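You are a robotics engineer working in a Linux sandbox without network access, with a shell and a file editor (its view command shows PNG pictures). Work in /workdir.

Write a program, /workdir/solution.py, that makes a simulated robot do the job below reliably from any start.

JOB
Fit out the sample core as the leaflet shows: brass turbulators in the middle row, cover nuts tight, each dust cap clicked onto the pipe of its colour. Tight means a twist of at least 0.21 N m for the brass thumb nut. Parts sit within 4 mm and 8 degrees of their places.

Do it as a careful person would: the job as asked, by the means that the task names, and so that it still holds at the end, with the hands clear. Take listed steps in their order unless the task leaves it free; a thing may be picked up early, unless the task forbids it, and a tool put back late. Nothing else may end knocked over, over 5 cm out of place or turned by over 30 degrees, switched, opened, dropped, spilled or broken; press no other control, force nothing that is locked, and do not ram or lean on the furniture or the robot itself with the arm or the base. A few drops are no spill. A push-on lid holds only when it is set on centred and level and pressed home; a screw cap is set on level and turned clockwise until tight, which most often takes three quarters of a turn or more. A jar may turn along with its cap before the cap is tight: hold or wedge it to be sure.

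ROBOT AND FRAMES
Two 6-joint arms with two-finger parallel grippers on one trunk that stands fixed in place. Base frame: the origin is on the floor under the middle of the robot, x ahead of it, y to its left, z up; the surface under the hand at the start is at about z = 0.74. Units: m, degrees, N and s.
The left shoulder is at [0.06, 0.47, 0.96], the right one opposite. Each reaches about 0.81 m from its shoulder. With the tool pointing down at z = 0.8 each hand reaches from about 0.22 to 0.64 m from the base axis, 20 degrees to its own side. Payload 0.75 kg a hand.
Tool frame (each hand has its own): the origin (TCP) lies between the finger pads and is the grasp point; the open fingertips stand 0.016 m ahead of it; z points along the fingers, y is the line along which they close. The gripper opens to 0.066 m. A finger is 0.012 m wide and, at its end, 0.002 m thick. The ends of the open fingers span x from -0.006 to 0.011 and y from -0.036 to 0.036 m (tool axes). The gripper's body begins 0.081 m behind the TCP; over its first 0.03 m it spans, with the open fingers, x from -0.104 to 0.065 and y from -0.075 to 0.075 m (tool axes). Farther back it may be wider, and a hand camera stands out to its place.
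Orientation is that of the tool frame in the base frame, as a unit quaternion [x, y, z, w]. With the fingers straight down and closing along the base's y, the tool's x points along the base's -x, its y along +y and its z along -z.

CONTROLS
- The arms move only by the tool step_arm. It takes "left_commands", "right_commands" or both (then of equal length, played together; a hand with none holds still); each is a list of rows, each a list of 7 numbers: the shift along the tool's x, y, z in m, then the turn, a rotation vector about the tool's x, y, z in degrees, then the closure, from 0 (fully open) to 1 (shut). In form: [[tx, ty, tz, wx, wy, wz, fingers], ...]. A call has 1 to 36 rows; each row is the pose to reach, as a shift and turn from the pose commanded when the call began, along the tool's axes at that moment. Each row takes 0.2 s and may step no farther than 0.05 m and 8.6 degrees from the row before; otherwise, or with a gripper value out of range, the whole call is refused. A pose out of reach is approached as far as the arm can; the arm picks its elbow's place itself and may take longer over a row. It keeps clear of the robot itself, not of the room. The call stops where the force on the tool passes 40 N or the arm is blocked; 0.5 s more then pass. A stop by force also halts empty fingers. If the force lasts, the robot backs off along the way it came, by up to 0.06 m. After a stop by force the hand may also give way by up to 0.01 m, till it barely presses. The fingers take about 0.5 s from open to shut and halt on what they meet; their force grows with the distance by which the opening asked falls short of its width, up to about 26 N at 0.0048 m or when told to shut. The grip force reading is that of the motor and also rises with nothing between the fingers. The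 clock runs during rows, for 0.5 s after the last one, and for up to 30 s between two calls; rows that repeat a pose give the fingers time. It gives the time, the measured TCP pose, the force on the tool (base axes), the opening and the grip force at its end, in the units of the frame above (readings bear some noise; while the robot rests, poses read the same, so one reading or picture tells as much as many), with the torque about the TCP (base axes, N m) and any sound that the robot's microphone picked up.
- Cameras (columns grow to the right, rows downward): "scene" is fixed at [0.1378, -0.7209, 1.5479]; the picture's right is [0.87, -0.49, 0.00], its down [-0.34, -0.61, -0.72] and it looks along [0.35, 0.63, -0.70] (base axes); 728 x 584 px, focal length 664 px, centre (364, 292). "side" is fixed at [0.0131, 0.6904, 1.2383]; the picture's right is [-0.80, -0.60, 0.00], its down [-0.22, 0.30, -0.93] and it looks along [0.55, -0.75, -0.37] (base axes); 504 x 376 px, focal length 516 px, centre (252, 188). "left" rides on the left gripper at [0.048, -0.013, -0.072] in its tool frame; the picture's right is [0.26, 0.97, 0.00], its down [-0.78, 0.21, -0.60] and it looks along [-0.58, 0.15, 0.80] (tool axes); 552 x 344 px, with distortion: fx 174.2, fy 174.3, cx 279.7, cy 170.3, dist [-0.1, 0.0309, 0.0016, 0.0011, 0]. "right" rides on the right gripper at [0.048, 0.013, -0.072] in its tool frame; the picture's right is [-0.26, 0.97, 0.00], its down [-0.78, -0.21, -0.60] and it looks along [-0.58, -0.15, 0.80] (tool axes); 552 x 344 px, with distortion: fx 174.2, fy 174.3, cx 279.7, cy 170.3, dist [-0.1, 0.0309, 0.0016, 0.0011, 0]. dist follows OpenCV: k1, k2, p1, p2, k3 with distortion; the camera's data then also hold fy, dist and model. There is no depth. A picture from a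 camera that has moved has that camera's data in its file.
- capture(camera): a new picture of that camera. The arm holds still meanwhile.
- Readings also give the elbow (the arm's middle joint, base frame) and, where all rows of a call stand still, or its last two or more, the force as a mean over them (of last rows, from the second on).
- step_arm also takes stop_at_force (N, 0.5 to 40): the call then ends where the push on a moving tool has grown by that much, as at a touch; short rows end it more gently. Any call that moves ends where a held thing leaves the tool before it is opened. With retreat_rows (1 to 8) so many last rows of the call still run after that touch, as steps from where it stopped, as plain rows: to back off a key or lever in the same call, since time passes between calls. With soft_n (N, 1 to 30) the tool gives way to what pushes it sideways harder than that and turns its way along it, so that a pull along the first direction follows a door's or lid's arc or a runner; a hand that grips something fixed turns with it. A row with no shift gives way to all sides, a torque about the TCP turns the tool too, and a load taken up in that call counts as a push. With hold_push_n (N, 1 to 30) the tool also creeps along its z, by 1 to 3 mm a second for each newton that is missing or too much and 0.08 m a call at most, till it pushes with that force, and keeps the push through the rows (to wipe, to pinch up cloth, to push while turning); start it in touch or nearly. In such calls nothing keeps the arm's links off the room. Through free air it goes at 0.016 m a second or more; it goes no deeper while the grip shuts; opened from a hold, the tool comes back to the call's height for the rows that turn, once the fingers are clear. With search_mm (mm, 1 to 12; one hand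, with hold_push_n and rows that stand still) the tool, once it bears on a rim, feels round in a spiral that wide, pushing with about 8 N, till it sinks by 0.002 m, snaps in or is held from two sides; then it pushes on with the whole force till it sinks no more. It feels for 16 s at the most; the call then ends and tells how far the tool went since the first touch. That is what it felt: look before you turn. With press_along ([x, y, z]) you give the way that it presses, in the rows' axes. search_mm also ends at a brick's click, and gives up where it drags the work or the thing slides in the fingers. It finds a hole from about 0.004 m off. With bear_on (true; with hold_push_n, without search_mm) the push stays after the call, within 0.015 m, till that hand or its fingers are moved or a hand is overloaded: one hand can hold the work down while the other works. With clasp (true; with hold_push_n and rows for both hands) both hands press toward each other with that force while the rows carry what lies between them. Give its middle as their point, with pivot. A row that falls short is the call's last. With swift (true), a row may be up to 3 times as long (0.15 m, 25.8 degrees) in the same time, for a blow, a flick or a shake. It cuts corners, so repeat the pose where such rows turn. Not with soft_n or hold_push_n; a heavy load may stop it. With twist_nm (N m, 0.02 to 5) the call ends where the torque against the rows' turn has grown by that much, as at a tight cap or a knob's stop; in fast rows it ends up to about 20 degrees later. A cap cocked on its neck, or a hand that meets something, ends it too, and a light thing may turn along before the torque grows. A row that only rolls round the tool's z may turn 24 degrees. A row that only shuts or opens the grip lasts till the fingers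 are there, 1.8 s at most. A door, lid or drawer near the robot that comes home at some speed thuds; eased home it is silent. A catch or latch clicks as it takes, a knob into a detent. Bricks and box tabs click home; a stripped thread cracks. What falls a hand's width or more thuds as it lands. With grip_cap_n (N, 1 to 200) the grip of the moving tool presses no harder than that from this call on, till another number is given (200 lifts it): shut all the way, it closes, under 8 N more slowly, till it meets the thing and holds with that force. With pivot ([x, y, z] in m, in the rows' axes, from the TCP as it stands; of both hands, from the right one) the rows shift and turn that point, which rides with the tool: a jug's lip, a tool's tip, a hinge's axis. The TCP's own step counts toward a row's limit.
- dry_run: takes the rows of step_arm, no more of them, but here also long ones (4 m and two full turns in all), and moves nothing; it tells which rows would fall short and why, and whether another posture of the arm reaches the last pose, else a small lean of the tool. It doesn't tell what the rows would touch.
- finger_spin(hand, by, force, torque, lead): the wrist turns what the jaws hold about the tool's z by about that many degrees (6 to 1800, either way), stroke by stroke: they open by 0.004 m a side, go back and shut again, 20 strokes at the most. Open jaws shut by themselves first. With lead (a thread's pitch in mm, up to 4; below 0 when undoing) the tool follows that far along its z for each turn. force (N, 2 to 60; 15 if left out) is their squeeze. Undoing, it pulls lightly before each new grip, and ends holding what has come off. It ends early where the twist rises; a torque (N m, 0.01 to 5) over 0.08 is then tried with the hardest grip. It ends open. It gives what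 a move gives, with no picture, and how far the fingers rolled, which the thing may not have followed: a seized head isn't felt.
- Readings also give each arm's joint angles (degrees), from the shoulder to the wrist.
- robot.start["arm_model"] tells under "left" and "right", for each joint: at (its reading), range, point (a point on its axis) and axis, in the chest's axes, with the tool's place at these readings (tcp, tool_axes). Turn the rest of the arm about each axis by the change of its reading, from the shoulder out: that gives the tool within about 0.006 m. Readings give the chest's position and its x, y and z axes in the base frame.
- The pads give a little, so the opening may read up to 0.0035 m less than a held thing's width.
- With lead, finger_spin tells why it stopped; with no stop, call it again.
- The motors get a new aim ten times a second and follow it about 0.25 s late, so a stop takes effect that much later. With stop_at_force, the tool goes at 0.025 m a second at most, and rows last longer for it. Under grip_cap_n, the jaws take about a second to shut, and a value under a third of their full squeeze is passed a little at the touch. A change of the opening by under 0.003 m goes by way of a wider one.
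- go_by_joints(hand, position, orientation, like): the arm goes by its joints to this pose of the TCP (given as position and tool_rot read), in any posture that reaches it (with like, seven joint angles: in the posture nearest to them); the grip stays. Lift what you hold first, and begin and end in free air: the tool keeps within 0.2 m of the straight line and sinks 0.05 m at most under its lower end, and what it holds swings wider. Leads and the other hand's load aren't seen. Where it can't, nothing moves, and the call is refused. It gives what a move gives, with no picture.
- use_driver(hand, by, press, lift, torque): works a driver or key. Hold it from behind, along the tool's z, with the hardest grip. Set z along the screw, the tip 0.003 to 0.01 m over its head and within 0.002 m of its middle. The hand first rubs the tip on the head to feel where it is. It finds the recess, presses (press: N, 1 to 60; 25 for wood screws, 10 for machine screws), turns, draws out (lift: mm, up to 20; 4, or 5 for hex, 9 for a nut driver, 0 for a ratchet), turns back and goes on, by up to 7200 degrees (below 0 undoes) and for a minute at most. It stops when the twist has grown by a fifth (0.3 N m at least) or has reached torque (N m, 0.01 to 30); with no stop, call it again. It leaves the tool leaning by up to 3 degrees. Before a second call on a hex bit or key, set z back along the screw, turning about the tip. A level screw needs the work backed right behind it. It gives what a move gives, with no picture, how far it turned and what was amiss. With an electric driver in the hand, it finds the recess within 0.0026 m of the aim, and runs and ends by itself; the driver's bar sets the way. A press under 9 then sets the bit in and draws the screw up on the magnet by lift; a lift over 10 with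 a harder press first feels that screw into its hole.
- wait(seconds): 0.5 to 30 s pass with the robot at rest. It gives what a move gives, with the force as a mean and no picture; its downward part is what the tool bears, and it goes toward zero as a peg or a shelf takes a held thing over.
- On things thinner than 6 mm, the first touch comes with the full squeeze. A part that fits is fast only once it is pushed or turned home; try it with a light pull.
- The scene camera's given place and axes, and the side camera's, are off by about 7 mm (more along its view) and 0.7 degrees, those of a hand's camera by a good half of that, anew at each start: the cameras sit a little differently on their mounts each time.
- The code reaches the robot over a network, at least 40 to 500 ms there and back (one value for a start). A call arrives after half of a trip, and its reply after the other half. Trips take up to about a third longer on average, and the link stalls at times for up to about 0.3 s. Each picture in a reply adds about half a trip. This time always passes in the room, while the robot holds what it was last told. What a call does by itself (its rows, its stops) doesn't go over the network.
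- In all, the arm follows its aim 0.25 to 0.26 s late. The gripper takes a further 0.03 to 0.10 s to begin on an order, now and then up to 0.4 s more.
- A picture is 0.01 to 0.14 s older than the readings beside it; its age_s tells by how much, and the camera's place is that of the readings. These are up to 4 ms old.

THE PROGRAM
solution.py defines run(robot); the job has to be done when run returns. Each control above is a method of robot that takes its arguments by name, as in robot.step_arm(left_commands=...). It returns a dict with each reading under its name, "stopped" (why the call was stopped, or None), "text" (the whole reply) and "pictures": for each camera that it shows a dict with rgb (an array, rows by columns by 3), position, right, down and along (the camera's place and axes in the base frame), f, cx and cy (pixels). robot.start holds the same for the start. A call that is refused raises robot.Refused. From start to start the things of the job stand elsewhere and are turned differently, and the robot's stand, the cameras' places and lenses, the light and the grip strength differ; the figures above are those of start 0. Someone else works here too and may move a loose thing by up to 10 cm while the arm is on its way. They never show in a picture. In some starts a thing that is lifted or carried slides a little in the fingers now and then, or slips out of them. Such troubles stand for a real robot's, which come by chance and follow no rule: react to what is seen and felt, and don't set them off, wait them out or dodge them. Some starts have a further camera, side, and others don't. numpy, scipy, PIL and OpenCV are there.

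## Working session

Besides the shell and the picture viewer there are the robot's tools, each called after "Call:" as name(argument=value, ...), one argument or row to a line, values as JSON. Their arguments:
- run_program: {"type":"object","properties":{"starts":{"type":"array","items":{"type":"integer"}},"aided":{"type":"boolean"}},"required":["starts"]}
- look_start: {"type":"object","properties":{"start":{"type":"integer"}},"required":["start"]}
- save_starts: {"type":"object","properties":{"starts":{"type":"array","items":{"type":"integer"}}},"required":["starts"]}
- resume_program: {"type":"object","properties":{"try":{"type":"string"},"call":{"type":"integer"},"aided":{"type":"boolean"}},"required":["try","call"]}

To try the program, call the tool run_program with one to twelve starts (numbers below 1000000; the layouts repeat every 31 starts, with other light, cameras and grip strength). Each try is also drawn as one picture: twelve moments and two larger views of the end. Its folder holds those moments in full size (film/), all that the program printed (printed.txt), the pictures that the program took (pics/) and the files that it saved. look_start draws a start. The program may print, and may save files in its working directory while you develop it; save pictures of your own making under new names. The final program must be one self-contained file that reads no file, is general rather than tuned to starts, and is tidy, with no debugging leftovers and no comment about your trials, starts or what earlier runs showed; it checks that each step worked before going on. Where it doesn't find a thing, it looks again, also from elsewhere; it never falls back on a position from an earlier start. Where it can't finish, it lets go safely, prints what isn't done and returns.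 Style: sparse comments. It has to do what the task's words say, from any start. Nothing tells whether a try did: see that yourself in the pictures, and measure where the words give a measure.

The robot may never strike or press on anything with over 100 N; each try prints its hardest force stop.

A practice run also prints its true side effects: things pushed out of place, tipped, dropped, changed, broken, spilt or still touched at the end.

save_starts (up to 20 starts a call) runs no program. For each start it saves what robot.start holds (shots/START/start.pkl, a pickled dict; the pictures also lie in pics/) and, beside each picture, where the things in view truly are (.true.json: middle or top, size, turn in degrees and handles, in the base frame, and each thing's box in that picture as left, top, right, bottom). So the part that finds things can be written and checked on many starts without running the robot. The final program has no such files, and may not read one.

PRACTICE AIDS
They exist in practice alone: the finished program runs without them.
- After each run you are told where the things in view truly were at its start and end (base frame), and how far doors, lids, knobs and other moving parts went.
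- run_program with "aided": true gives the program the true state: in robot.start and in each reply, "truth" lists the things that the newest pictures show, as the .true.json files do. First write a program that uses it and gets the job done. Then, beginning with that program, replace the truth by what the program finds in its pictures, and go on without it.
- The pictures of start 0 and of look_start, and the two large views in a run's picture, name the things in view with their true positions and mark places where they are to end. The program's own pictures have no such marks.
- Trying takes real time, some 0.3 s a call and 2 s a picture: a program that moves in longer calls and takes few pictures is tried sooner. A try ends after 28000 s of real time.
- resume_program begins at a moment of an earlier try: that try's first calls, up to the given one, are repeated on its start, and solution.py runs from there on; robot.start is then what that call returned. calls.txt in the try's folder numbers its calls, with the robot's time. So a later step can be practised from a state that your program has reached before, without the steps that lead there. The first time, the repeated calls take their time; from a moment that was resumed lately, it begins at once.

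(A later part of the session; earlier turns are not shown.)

Call:
run_program(
  starts=[29,26,27,28,14,24,1,2,4,6,9,10],
  aided=true,
)

```text
start 29: the program ran to its end; ended at 1387 s after 709 calls; force stops 0; side effects: none; picture: runs/042_start29/film.png
truly, at the start (base frame, m): steel turbulator middle [0.409, 0.318, 0.786], turned -112.0 degrees; steel turbulator middle [0.391, 0.24, 0.786], turned -103.0 degrees; steel turbulator middle [0.454, 0.308, 0.786], turned -94.0 degrees; steel turbulator middle [0.445, 0.269, 0.786], turned -112.0 degrees; steel turbulator middle [0.49, 0.259, 0.786], turned -103.0 degrees; steel turbulator middle [0.481, 0.22, 0.786], turned -94.0 degrees; steel turbulator middle [0.544, 0.287, 0.786], turned -112.0 degrees; steel turbulator middle [0.535, 0.248, 0.786], turned -103.0 degrees; brass turbulator middle [0.4, 0.279, 0.786], turned -94.0 degrees; brass turbulator middle [0.436, 0.23, 0.786], turned -112.0 degrees; brass turbulator middle [0.499, 0.298, 0.786], turned -103.0 degrees; header gasket middle [0.404, -0.251, 0.757], turned -88.0 degrees; header cover middle [0.644, -0.327, 0.765], turned -80.0 degrees; brass thumb nut middle [0.4, -0.002, 0.747], turned -100.0 degrees; brass thumb nut middle [0.457, -0.026, 0.747], turned 50.0 degrees; red dust cap middle [0.327, -0.044, 0.748], turned -95.0 degrees
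truly, at the end (base frame, m): steel turbulator middle [0.567, -0.076, 0.788], turned -64.0 degrees; steel turbulator middle [0.567, 0.038, 0.788], turned -37.0 degrees; steel turbulator middle [0.566, -0.039, 0.788], turned -64.0 degrees; steel turbulator middle [0.566, -0.001, 0.788], turned -57.0 degrees; steel turbulator middle [0.502, -0.076, 0.788], turned -71.0 degrees; steel turbulator middle [0.502, -0.038, 0.788], turned -65.0 degrees; steel turbulator middle [0.503, 0.037, 0.788], turned -64.0 degrees; steel turbulator middle [0.502, 0.0, 0.788], turned -61.0 degrees; brass turbulator middle [0.534, -0.019, 0.788], turned -54.0 degrees; brass turbulator middle [0.534, -0.058, 0.788], turned -63.0 degrees; brass turbulator middle [0.535, 0.018, 0.788], turned -42.0 degrees; header gasket middle [0.535, -0.02, 0.813], turned -90.0 degrees; header cover middle [0.536, -0.019, 0.839], turned -90.0 degrees; brass thumb nut middle [0.535, -0.105, 0.847], turned -88.0 degrees; brass thumb nut middle [0.535, 0.065, 0.847], turned 57.0 degrees; red dust cap middle [0.535, 0.115, 0.811], turned -80.0 degrees
The core is fitted out.

start 26: the program ran to its end; ended at 682 s after 387 calls; force stops 0; side effects: none; picture: runs/042_start26/film.png
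truly, at the start (base frame, m): steel turbulator middle [0.492, 0.314, 0.786], turned -89.0 degrees; steel turbulator middle [0.506, 0.235, 0.786], turned -80.0 degrees; steel turbulator middle [0.537, 0.322, 0.786], turned -71.0 degrees; steel turbulator middle [0.544, 0.283, 0.786], turned -89.0 degrees; steel turbulator middle [0.59, 0.291, 0.786], turned -80.0 degrees; steel turbulator middle [0.597, 0.252, 0.786], turned -71.0 degrees; steel turbulator middle [0.628, 0.339, 0.786], turned -89.0 degrees; steel turbulator middle [0.635, 0.299, 0.786], turned -80.0 degrees; brass turbulator middle [0.499, 0.275, 0.786], turned -71.0 degrees; brass turbulator middle [0.552, 0.244, 0.786], turned -89.0 degrees; brass turbulator middle [0.583, 0.331, 0.786], turned -80.0 degrees; header gasket middle [0.452, -0.227, 0.757], turned -91.0 degrees; header cover middle [0.67, -0.24, 0.765], turned -112.0 degrees; brass thumb nut middle [0.424, 0.003, 0.747], turned -102.0 degrees; brass thumb nut middle [0.388, -0.085, 0.747], turned -60.0 degrees; red dust cap middle [0.372, -0.012, 0.748], turned -90.0 degrees
truly, at the end (base frame, m): steel turbulator middle [0.567, -0.026, 0.788], turned -64.0 degrees; steel turbulator middle [0.566, 0.05, 0.788], turned -54.0 degrees; steel turbulator middle [0.567, 0.012, 0.788], turned -52.0 degrees; steel turbulator middle [0.503, 0.012, 0.788], turned -61.0 degrees; steel turbulator middle [0.503, -0.025, 0.788], turned -60.0 degrees; steel turbulator middle [0.567, 0.089, 0.788], turned -53.0 degrees; steel turbulator middle [0.503, 0.05, 0.788], turned -69.0 degrees; steel turbulator middle [0.503, 0.089, 0.788], turned -65.0 degrees; brass turbulator middle [0.534, -0.007, 0.788], turned -54.0 degrees; brass turbulator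 middle [0.535, 0.032, 0.788], turned -58.0 degrees; brass turbulator middle [0.535, 0.069, 0.788], turned -60.0 degrees; header gasket middle [0.535, 0.029, 0.813], turned -90.0 degrees; header cover middle [0.535, 0.031, 0.839], turned -90.0 degrees; brass thumb nut middle [0.424, 0.003, 0.747], turned -102.0 degrees; brass thumb nut middle [0.388, -0.085, 0.747], turned -60.0 degrees; red dust cap middle [0.372, -0.012, 0.748], turned -90.0 degrees
Trying again: the cover does not go over the studs
Trying again: the cover is not in sight
cover: the cover is not in sight
Not done: cover, right thumb nut, left thumb nut, red cap, blue cap

start 27: the program ran to its end; ended at 1552 s after 697 calls; force stops 0; side effects: none; picture: runs/042_start27/film.png
truly, at the start (base frame, m): steel turbulator middle [0.436, 0.192, 0.786], turned -69.0 degrees; steel turbulator middle [0.476, 0.123, 0.786], turned -60.0 degrees; steel turbulator middle [0.476, 0.215, 0.786], turned -51.0 degrees; steel turbulator middle [0.496, 0.18, 0.786], turned -69.0 degrees; steel turbulator middle [0.536, 0.203, 0.786], turned -60.0 degrees; steel turbulator middle [0.556, 0.168, 0.786], turned -51.0 degrees; steel turbulator middle [0.556, 0.261, 0.786], turned -69.0 degrees; steel turbulator middle [0.576, 0.226, 0.786], turned -60.0 degrees; brass turbulator middle [0.456, 0.157, 0.786], turned -51.0 degrees; brass turbulator middle [0.516, 0.145, 0.786], turned -69.0 degrees; brass turbulator middle [0.516, 0.238, 0.786], turned -60.0 degrees; header gasket middle [0.468, -0.342, 0.757], turned -92.0 degrees; header cover middle [0.637, -0.362, 0.765], turned -92.0 degrees; brass thumb nut middle [0.434, -0.096, 0.747], turned -55.0 degrees; brass thumb nut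 middle [0.381, -0.118, 0.747], turned -84.0 degrees; red dust cap middle [0.378, -0.068, 0.748], turned -114.0 degrees
truly, at the end (base frame, m): steel turbulator middle [0.566, -0.128, 0.788], turned 108.0 degrees; steel turbulator middle [0.502, -0.088, 0.788], turned -69.0 degrees; steel turbulator middle [0.568, -0.052, 0.788], turned -39.0 degrees; steel turbulator middle [0.567, -0.012, 0.788], turned -64.0 degrees; steel turbulator middle [0.502, -0.05, 0.788], turned -62.0 degrees; steel turbulator middle [0.503, -0.012, 0.788], turned -66.0 degrees; steel turbulator middle [0.503, -0.126, 0.788], turned -68.0 degrees; brass turbulator middle [0.536, -0.106, 0.788], turned -50.0 degrees; brass turbulator middle [0.534, -0.03, 0.788], turned -41.0 degrees; header gasket middle [0.535, -0.07, 0.813], turned -90.0 degrees; header cover middle [0.536, -0.069, 0.839], turned -90.0 degrees; brass thumb nut middle [0.535, 0.015, 0.847], turned -28.0 degrees; brass thumb nut middle [0.535, -0.155, 0.847], turned -54.0 degrees; red dust cap middle [0.535, 0.065, 0.811], turned -95.0 degrees; blue dust cap middle [0.535, -0.205, 0.811], turned -133.0 degrees; gasket rest middle [0.468, -0.342, 0.748], turned -92.0 degrees
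The core is fitted out.

start 28: the program ran to its end; ended at 1546 s after 734 calls; force stops 0; side effects: none; picture: runs/042_start28/film.png
truly, at the start (base frame, m): steel turbulator middle [0.405, 0.244, 0.786], turned -103.0 degrees; steel turbulator middle [0.399, 0.164, 0.786], turned -94.0 degrees; steel turbulator middle [0.451, 0.241, 0.786], turned -85.0 degrees; steel turbulator middle [0.448, 0.201, 0.786], turned -103.0 degrees; steel turbulator middle [0.493, 0.197, 0.786], turned -94.0 degrees; steel turbulator middle [0.49, 0.157, 0.786], turned -85.0 degrees; steel turbulator middle [0.542, 0.234, 0.786], turned -103.0 degrees; steel turbulator middle [0.539, 0.194, 0.786], turned -94.0 degrees; brass turbulator middle [0.402, 0.204, 0.786], turned -85.0 degrees; brass turbulator middle [0.445, 0.161, 0.786], turned -103.0 degrees; brass turbulator middle [0.496, 0.237, 0.786], turned -94.0 degrees; header gasket middle [0.513, -0.314, 0.757], turned -87.0 degrees; header cover middle [0.701, -0.341, 0.765], turned -106.0 degrees; brass thumb nut middle [0.322, -0.313, 0.747], turned -22.0 degrees; brass thumb nut middle [0.431, -0.103, 0.747], turned -80.0 degrees; red dust cap middle [0.348, -0.191, 0.748], turned -23.0 degrees
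truly, at the end (base frame, m): steel turbulator middle [0.566, -0.088, 0.788], turned -58.0 degrees; steel turbulator middle [0.502, -0.088, 0.788], turned -70.0 degrees; steel turbulator middle [0.567, -0.014, 0.788], turned -83.0 degrees; steel turbulator middle [0.502, -0.126, 0.788], turned -68.0 degrees; steel turbulator middle [0.566, -0.126, 0.788], turned 89.0 degrees; steel turbulator middle [0.502, -0.013, 0.788], turned -57.0 degrees; brass turbulator middle [0.534, -0.109, 0.788], turned -66.0 degrees; brass turbulator middle [0.535, -0.07, 0.788], turned -68.0 degrees; brass turbulator middle [0.534, -0.032, 0.788], turned -42.0 degrees; header gasket middle [0.535, -0.07, 0.813], turned -90.0 degrees; header cover middle [0.535, -0.069, 0.839], turned -90.0 degrees; brass thumb nut middle [0.535, -0.155, 0.847], turned 8.0 degrees; brass thumb nut middle [0.535, 0.015, 0.847], turned -59.0 degrees; red dust cap middle [0.535, 0.065, 0.811], turned -16.0 degrees; blue dust cap middle [0.535, -0.205, 0.811], turned 114.0 degrees; gasket rest middle [0.513, -0.314, 0.748], turned -87.0 degrees
The core is fitted out.

start 14: the program ran to its end; ended at 1675 s after 813 calls; force stops 0; side effects: none; picture: runs/042_start14/film.png
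truly, at the start (base frame, m): steel turbulator middle [0.425, 0.208, 0.786], turned -93.0 degrees; steel turbulator middle [0.433, 0.129, 0.786], turned -84.0 degrees; steel turbulator middle [0.471, 0.213, 0.786], turned -75.0 degrees; steel turbulator middle [0.475, 0.173, 0.786], turned -93.0 degrees; steel turbulator middle [0.521, 0.177, 0.786], turned -84.0 degrees; steel turbulator middle [0.525, 0.138, 0.786], turned -75.0 degrees; steel turbulator middle [0.563, 0.222, 0.786], turned -93.0 degrees; steel turbulator middle [0.567, 0.182, 0.786], turned -84.0 degrees; brass turbulator middle [0.429, 0.169, 0.786], turned -75.0 degrees; brass turbulator middle [0.479, 0.133, 0.786], turned -93.0 degrees; brass turbulator middle [0.517, 0.217, 0.786], turned -84.0 degrees; header gasket middle [0.37, -0.353, 0.757], turned -80.0 degrees; header cover middle [0.657, -0.336, 0.765], turned -88.0 degrees; brass thumb nut middle [0.535, -0.221, 0.747], turned -91.0 degrees; brass thumb nut middle [0.341, -0.065, 0.747], turned 52.0 degrees; red dust cap middle [0.422, -0.187, 0.748], turned -159.0 degrees
truly, at the end (base frame, m): steel turbulator middle [0.566, -0.089, 0.788], turned -58.0 degrees; steel turbulator middle [0.502, -0.089, 0.788], turned -69.0 degrees; steel turbulator middle [0.566, -0.128, 0.788], turned 89.0 degrees; steel turbulator middle [0.567, -0.05, 0.788], turned -49.0 degrees; steel turbulator middle [0.502, -0.127, 0.788], turned -69.0 degrees; steel turbulator middle [0.502, -0.05, 0.788], turned -66.0 degrees; steel turbulator middle [0.566, -0.012, 0.788], turned -36.0 degrees; steel turbulator middle [0.502, -0.012, 0.788], turned -57.0 degrees; brass turbulator middle [0.535, -0.109, 0.788], turned -66.0 degrees; brass turbulator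 middle [0.536, -0.07, 0.788], turned -61.0 degrees; brass turbulator middle [0.534, -0.032, 0.788], turned -40.0 degrees; header gasket middle [0.535, -0.07, 0.813], turned -90.0 degrees; header cover middle [0.535, -0.069, 0.839], turned -90.0 degrees; brass thumb nut middle [0.535, 0.015, 0.847], turned -87.0 degrees; brass thumb nut middle [0.535, -0.155, 0.847], turned 74.0 degrees; red dust cap middle [0.535, 0.065, 0.811], turned -170.0 degrees
Trying again: the red cap is not as it was seen
The core is fitted out.

start 24: the program ran to its end; ended at 1586 s after 791 calls; force stops 1, the hardest at 40 N; side effects: none; picture: runs/042_start24/film.png
truly, at the start (base frame, m): steel turbulator middle [0.464, 0.226, 0.786], turned -130.0 degrees; steel turbulator middle [0.423, 0.157, 0.786], turned -121.0 degrees; steel turbulator middle [0.504, 0.202, 0.786], turned -112.0 degrees; steel turbulator middle [0.483, 0.168, 0.786], turned -130.0 degrees; steel turbulator middle [0.523, 0.144, 0.786], turned -121.0 degrees; steel turbulator middle [0.502, 0.11, 0.786], turned -112.0 degrees; steel turbulator middle [0.583, 0.154, 0.786], turned -130.0 degrees; steel turbulator middle [0.562, 0.12, 0.786], turned -121.0 degrees; brass turbulator middle [0.444, 0.191, 0.786], turned -112.0 degrees; brass turbulator middle [0.462, 0.133, 0.786], turned -130.0 degrees; brass turbulator middle [0.543, 0.178, 0.786], turned -121.0 degrees; header gasket middle [0.535, -0.446, 0.757], turned -55.0 degrees; header cover middle [0.73, -0.38, 0.765], turned -84.0 degrees; brass thumb nut middle [0.535, -0.277, 0.747], turned -108.0 degrees; brass thumb nut middle [0.433, -0.215, 0.747], turned -66.0 degrees; red dust cap middle [0.336, -0.211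, 0.748], turned -152.0 degrees
truly, at the end (base frame, m): header gasket middle [0.535, -0.121, 0.813], turned -90.0 degrees; header cover middle [0.536, -0.119, 0.839], turned -90.0 degrees; brass thumb nut middle [0.535, -0.035, 0.847], turned -95.0 degrees; brass thumb nut middle [0.535, -0.205, 0.847], turned -49.0 degrees; red dust cap middle [0.535, 0.015, 0.811], turned -105.0 degrees; blue dust cap middle [0.535, -0.255, 0.811], turned -73.0 degrees; gasket rest middle [0.535, -0.446, 0.748], turned -55.0 degrees; turbulator stand middle [0.504, 0.156, 0.775], turned -121.0 degrees
The core is fitted out.

start 1: the program ran to its end; ended at 685 s after 375 calls; force stops 0; side effects: none; picture: runs/042_start1/film.png
truly, at the start (base frame, m): steel turbulator middle [0.524, 0.37, 0.786], turned -126.0 degrees; steel turbulator middle [0.488, 0.299, 0.786], turned -117.0 degrees; steel turbulator middle [0.565, 0.349, 0.786], turned -108.0 degrees; steel turbulator middle [0.547, 0.314, 0.786], turned -126.0 degrees; steel turbulator middle [0.588, 0.293, 0.786], turned -117.0 degrees; steel turbulator middle [0.569, 0.257, 0.786], turned -108.0 degrees; steel turbulator middle [0.647, 0.307, 0.786], turned -126.0 degrees; steel turbulator middle [0.629, 0.272, 0.786], turned -117.0 degrees; brass turbulator middle [0.506, 0.335, 0.786], turned -108.0 degrees; brass turbulator middle [0.528, 0.278, 0.786], turned -126.0 degrees; brass turbulator middle [0.606, 0.328, 0.786], turned -117.0 degrees; header gasket middle [0.491, -0.239, 0.757], turned -97.0 degrees; header cover middle [0.691, -0.302, 0.765], turned -101.0 degrees; brass thumb nut middle [0.435, 0.08, 0.747], turned -119.0 degrees; brass thumb nut middle [0.474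, 0.023, 0.747], turned -140.0 degrees; red dust cap middle [0.388, -0.009, 0.748], turned -151.0 degrees
truly, at the end (base frame, m): steel turbulator middle [0.616, 0.088, 0.788], turned 147.0 degrees; steel turbulator middle [0.616, -0.027, 0.788], turned 113.0 degrees; steel turbulator middle [0.553, 0.012, 0.788], turned 111.0 degrees; steel turbulator middle [0.553, -0.026, 0.788], turned 120.0 degrees; steel turbulator middle [0.618, 0.05, 0.788], turned 127.0 degrees; steel turbulator middle [0.616, 0.012, 0.788], turned 125.0 degrees; steel turbulator middle [0.552, 0.088, 0.788], turned 113.0 degrees; steel turbulator middle [0.552, 0.05, 0.788], turned 114.0 degrees; brass turbulator middle [0.586, 0.03, 0.788], turned 123.0 degrees; brass turbulator middle [0.585, 0.069, 0.788], turned 139.0 degrees; brass turbulator middle [0.584, -0.007, 0.788], turned 123.0 degrees; header gasket middle [0.584, 0.03, 0.813], turned -90.0 degrees; header cover middle [0.586, 0.031, 0.839], turned -90.0 degrees; brass thumb nut middle [0.435, 0.08, 0.747], turned -119.0 degrees; brass thumb nut middle [0.474, 0.023, 0.747], turned -140.0 degrees; red dust cap middle [0.388, -0.009, 0.748], turned -151.0 degrees
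Trying again: the cover does not go over the studs
Trying again: the cover is not in sight
cover: the cover is not in sight
Not done: cover, right thumb nut, left thumb nut, red cap, blue cap

start 2: the program ran to its end; ended at 1617 s after 716 calls; force stops 0; side effects: none; picture: runs/042_start2/film.png
truly, at the start (base frame, m): steel turbulator middle [0.369, 0.243, 0.786], turned -122.0 degrees; steel turbulator middle [0.338, 0.169, 0.786], turned -113.0 degrees; steel turbulator middle [0.411, 0.226, 0.786], turned -104.0 degrees; steel turbulator middle [0.396, 0.189, 0.786], turned -122.0 degrees; steel turbulator middle [0.438, 0.171, 0.786], turned -113.0 degrees; steel turbulator middle [0.423, 0.134, 0.786], turned -104.0 degrees; steel turbulator middle [0.496, 0.19, 0.786], turned -122.0 degrees; steel turbulator middle [0.481, 0.153, 0.786], turned -113.0 degrees; brass turbulator middle [0.353, 0.206, 0.786], turned -104.0 degrees; brass turbulator middle [0.38, 0.152, 0.786], turned -122.0 degrees; brass turbulator middle [0.454, 0.208, 0.786], turned -113.0 degrees; header gasket middle [0.44, -0.384, 0.757], turned -103.0 degrees; header cover middle [0.645, -0.34, 0.765], turned -80.0 degrees; brass thumb nut middle [0.37, -0.039, 0.747], turned -110.0 degrees; brass thumb nut middle [0.407, -0.144, 0.747], turned -46.0 degrees; red dust cap middle [0.396, 0.021, 0.748], turned -54.0 degrees
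truly, at the end (base frame, m): header gasket middle [0.535, -0.07, 0.813], turned -90.0 degrees; header cover middle [0.535, -0.069, 0.839], turned -89.0 degrees; brass thumb nut middle [0.535, -0.155, 0.847], turned -83.0 degrees; brass thumb nut middle [0.535, 0.015, 0.847], turned 16.0 degrees; red dust cap middle [0.535, 0.065, 0.811], turned -44.0 degrees; blue dust cap middle [0.535, -0.205, 0.811], turned 174.0 degrees; gasket rest middle [0.44, -0.384, 0.748], turned -103.0 degrees; turbulator stand middle [0.417, 0.18, 0.775], turned -113.0 degrees
The core is fitted out.

start 4: the program ran to its end; ended at 1422 s after 700 calls; force stops 0; side effects: none; picture: runs/042_start4/film.png
truly, at the start (base frame, m): steel turbulator middle [0.46, 0.24, 0.786], turned -81.0 degrees; steel turbulator middle [0.485, 0.163, 0.786], turned -72.0 degrees; steel turbulator middle [0.504, 0.254, 0.786], turned -63.0 degrees; steel turbulator middle [0.516, 0.215, 0.786], turned -81.0 degrees; steel turbulator middle [0.56, 0.229, 0.786], turned -72.0 degrees; steel turbulator middle [0.572, 0.191, 0.786], turned -63.0 degrees; steel turbulator middle [0.592, 0.282, 0.786], turned -81.0 degrees; steel turbulator middle [0.604, 0.243, 0.786], turned -72.0 degrees; brass turbulator middle [0.472, 0.202, 0.786], turned -63.0 degrees; brass turbulator middle [0.528, 0.177, 0.786], turned -81.0 degrees; brass turbulator middle [0.548, 0.268, 0.786], turned -72.0 degrees; header gasket middle [0.58, -0.245, 0.757], turned -90.0 degrees; header cover middle [0.73, -0.251, 0.765], turned 88.0 degrees; brass thumb nut middle [0.517, 0.02, 0.747], turned -64.0 degrees; brass thumb nut middle [0.346, -0.127, 0.747], turned -67.0 degrees; red dust cap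 middle [0.516, -0.051, 0.748], turned -87.0 degrees
truly, at the end (base frame, m): steel turbulator middle [0.666, 0.05, 0.788], turned -21.0 degrees; steel turbulator middle [0.604, 0.01, 0.788], turned -55.0 degrees; steel turbulator middle [0.668, 0.087, 0.788], turned -52.0 degrees; steel turbulator middle [0.602, 0.088, 0.788], turned -56.0 degrees; brass turbulator middle [0.634, -0.009, 0.788], turned -54.0 degrees; header gasket middle [0.635, 0.03, 0.813], turned -90.0 degrees; header cover middle [0.636, 0.031, 0.839], turned 90.0 degrees; brass thumb nut middle [0.635, -0.055, 0.847], turned -43.0 degrees; brass thumb nut middle [0.175, 0.081, 0.053], turned -113.0 degrees; red dust cap middle [0.516, -0.051, 0.748], turned -87.0 degrees; blue dust cap middle [0.453, -0.012, 0.748], turned 27.0 degrees; turbulator stand middle [0.537, 0.225, 0.775], turned -72.0 degrees; gasket rest middle [0.58, -0.245, 0.748], turned -90.0 degrees
Trying again: a part slipped from the right hand
Trying again: no thumb nut is in sight
Trying again: no thumb nut is in sight
left thumb nut: no thumb nut is in sight
Not done: left thumb nut, red cap, blue cap

start 6: the program ran to its end; ended at 1462 s after 718 calls; force stops 0; side effects: none; picture: runs/042_start6/film.png
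truly, at the start (base frame, m): steel turbulator middle [0.447, 0.228, 0.786], turned -71.0 degrees; steel turbulator middle [0.485, 0.158, 0.786], turned -62.0 degrees; steel turbulator middle [0.488, 0.25, 0.786], turned -53.0 degrees; steel turbulator middle [0.506, 0.215, 0.786], turned -71.0 degrees; steel turbulator middle [0.547, 0.237, 0.786], turned -62.0 degrees; steel turbulator middle [0.566, 0.201, 0.786], turned -53.0 degrees; steel turbulator middle [0.569, 0.294, 0.786], turned -71.0 degrees; steel turbulator middle [0.587, 0.258, 0.786], turned -62.0 degrees; brass turbulator middle [0.466, 0.193, 0.786], turned -53.0 degrees; brass turbulator middle [0.525, 0.18, 0.786], turned -71.0 degrees; brass turbulator middle [0.528, 0.272, 0.786], turned -62.0 degrees; header gasket middle [0.48, -0.363, 0.757], turned -92.0 degrees; header cover middle [0.632, -0.323, 0.765], turned -89.0 degrees; brass thumb nut middle [0.261, -0.18, 0.747], turned -85.0 degrees; brass thumb nut middle [0.387, -0.047, 0.747], turned -104.0 degrees; red dust cap middle [0.337, -0.161, 0.748], turned 36.0 degrees
truly, at the end (base frame, m): steel turbulator middle [0.568, -0.127, 0.788], turned 86.0 degrees; steel turbulator middle [0.502, -0.09, 0.788], turned -65.0 degrees; steel turbulator middle [0.567, -0.089, 0.788], turned -59.0 degrees; steel turbulator middle [0.566, -0.051, 0.788], turned -45.0 degrees; steel turbulator middle [0.503, -0.127, 0.788], turned -68.0 degrees; steel turbulator middle [0.502, -0.051, 0.788], turned -59.0 degrees; steel turbulator middle [0.567, -0.013, 0.788], turned -63.0 degrees; steel turbulator middle [0.502, -0.014, 0.788], turned -57.0 degrees; brass turbulator middle [0.534, -0.107, 0.788], turned -67.0 degrees; brass turbulator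 middle [0.535, -0.068, 0.788], turned -63.0 degrees; brass turbulator middle [0.535, -0.031, 0.788], turned -40.0 degrees; header gasket middle [0.535, -0.07, 0.813], turned -90.0 degrees; header cover middle [0.536, -0.069, 0.839], turned -90.0 degrees; brass thumb nut middle [0.535, 0.015, 0.847], turned 2.0 degrees; brass thumb nut middle [0.535, -0.155, 0.847], turned -94.0 degrees; red dust cap middle [0.535, 0.065, 0.811], turned 46.0 degrees
The core is fitted out.

start 9: the program ran to its end; ended at 1449 s after 736 calls; force stops 0; side effects: none; picture: runs/042_start9/film.png
truly, at the start (base frame, m): steel turbulator middle [0.394, 0.232, 0.786], turned -107.0 degrees; steel turbulator middle [0.383, 0.153, 0.786], turned -98.0 degrees; steel turbulator middle [0.44, 0.225, 0.786], turned -89.0 degrees; steel turbulator middle [0.434, 0.186, 0.786], turned -107.0 degrees; steel turbulator middle [0.48, 0.179, 0.786], turned -98.0 degrees; steel turbulator middle [0.474, 0.14, 0.786], turned -89.0 degrees; steel turbulator middle [0.531, 0.212, 0.786], turned -107.0 degrees; steel turbulator middle [0.525, 0.173, 0.786], turned -98.0 degrees; brass turbulator middle [0.388, 0.193, 0.786], turned -89.0 degrees; brass turbulator middle [0.428, 0.146, 0.786], turned -107.0 degrees; brass turbulator middle [0.485, 0.219, 0.786], turned -98.0 degrees; header gasket middle [0.429, -0.325, 0.757], turned -70.0 degrees; header cover middle [0.644, -0.363, 0.765], turned -79.0 degrees; brass thumb nut middle [0.373, -0.041, 0.747], turned -114.0 degrees; brass thumb nut middle [0.418, -0.105, 0.747], turned -69.0 degrees; red dust cap middle [0.474, 0.07, 0.748], turned -65.0 degrees
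truly, at the end (base frame, m): steel turbulator middle [0.568, -0.05, 0.788], turned -50.0 degrees; steel turbulator middle [0.503, -0.049, 0.788], turned -64.0 degrees; header gasket middle [0.535, -0.07, 0.813], turned -90.0 degrees; header cover middle [0.534, -0.071, 0.839], turned -90.0 degrees; brass thumb nut middle [0.535, -0.155, 0.847], turned -91.0 degrees; brass thumb nut middle [0.535, 0.015, 0.847], turned -57.0 degrees; red dust cap middle [0.535, 0.065, 0.811], turned 140.0 degrees; blue dust cap middle [0.535, -0.205, 0.811], turned 0.0 degrees; gasket rest middle [0.428, -0.325, 0.748], turned -70.0 degrees; turbulator stand middle [0.456, 0.184, 0.775], turned -98.0 degrees
The core is fitted out.

start 10: the program ran to its end; ended at 1514 s after 733 calls; force stops 0; side effects: none; picture: runs/042_start10/film.png
truly, at the start (base frame, m): steel turbulator middle [0.454, 0.351, 0.786], turned -107.0 degrees; steel turbulator middle [0.442, 0.272, 0.786], turned -98.0 degrees; steel turbulator middle [0.499, 0.344, 0.786], turned -89.0 degrees; steel turbulator middle [0.493, 0.305, 0.786], turned -107.0 degrees; steel turbulator middle [0.539, 0.298, 0.786], turned -98.0 degrees; steel turbulator middle [0.533, 0.259, 0.786], turned -89.0 degrees; steel turbulator middle [0.59, 0.331, 0.786], turned -107.0 degrees; steel turbulator middle [0.584, 0.291, 0.786], turned -98.0 degrees; brass turbulator middle [0.448, 0.312, 0.786], turned -89.0 degrees; brass turbulator middle [0.487, 0.265, 0.786], turned -107.0 degrees; brass turbulator middle [0.545, 0.338, 0.786], turned -98.0 degrees; header gasket middle [0.507, -0.254, 0.757], turned -101.0 degrees; header cover middle [0.725, -0.249, 0.765], turned -100.0 degrees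; brass thumb nut middle [0.49, -0.033, 0.747], turned -91.0 degrees; brass thumb nut middle [0.416, -0.062, 0.747], turned -88.0 degrees; red dust cap middle [0.497, 0.11, 0.748], turned -17.0 degrees
truly, at the end (base frame, m): steel turbulator middle [0.618, -0.026, 0.788], turned -56.0 degrees; steel turbulator middle [0.618, 0.087, 0.788], turned -38.0 degrees; steel turbulator middle [0.617, 0.012, 0.788], turned -54.0 degrees; steel turbulator middle [0.618, 0.049, 0.788], turned -56.0 degrees; steel turbulator middle [0.553, -0.026, 0.788], turned -55.0 degrees; steel turbulator middle [0.552, 0.011, 0.788], turned -57.0 degrees; steel turbulator middle [0.552, 0.088, 0.788], turned -54.0 degrees; steel turbulator middle [0.553, 0.05, 0.788], turned -51.0 degrees; brass turbulator middle [0.585, 0.031, 0.788], turned -55.0 degrees; brass turbulator middle [0.585, -0.007, 0.788], turned -58.0 degrees; brass turbulator middle [0.584, 0.069, 0.788], turned -42.0 degrees; header gasket middle [0.585, 0.03, 0.813], turned -90.0 degrees; header cover middle [0.585, 0.03, 0.839], turned -90.0 degrees; brass thumb nut middle [0.585, 0.115, 0.847], turned -55.0 degrees; brass thumb nut middle [0.585, -0.055, 0.847], turned -96.0 degrees; red dust cap middle [0.585, 0.165, 0.811], turned -27.0 degrees
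Trying again: the blue cap is not as it was seen
The core is fitted out.
```

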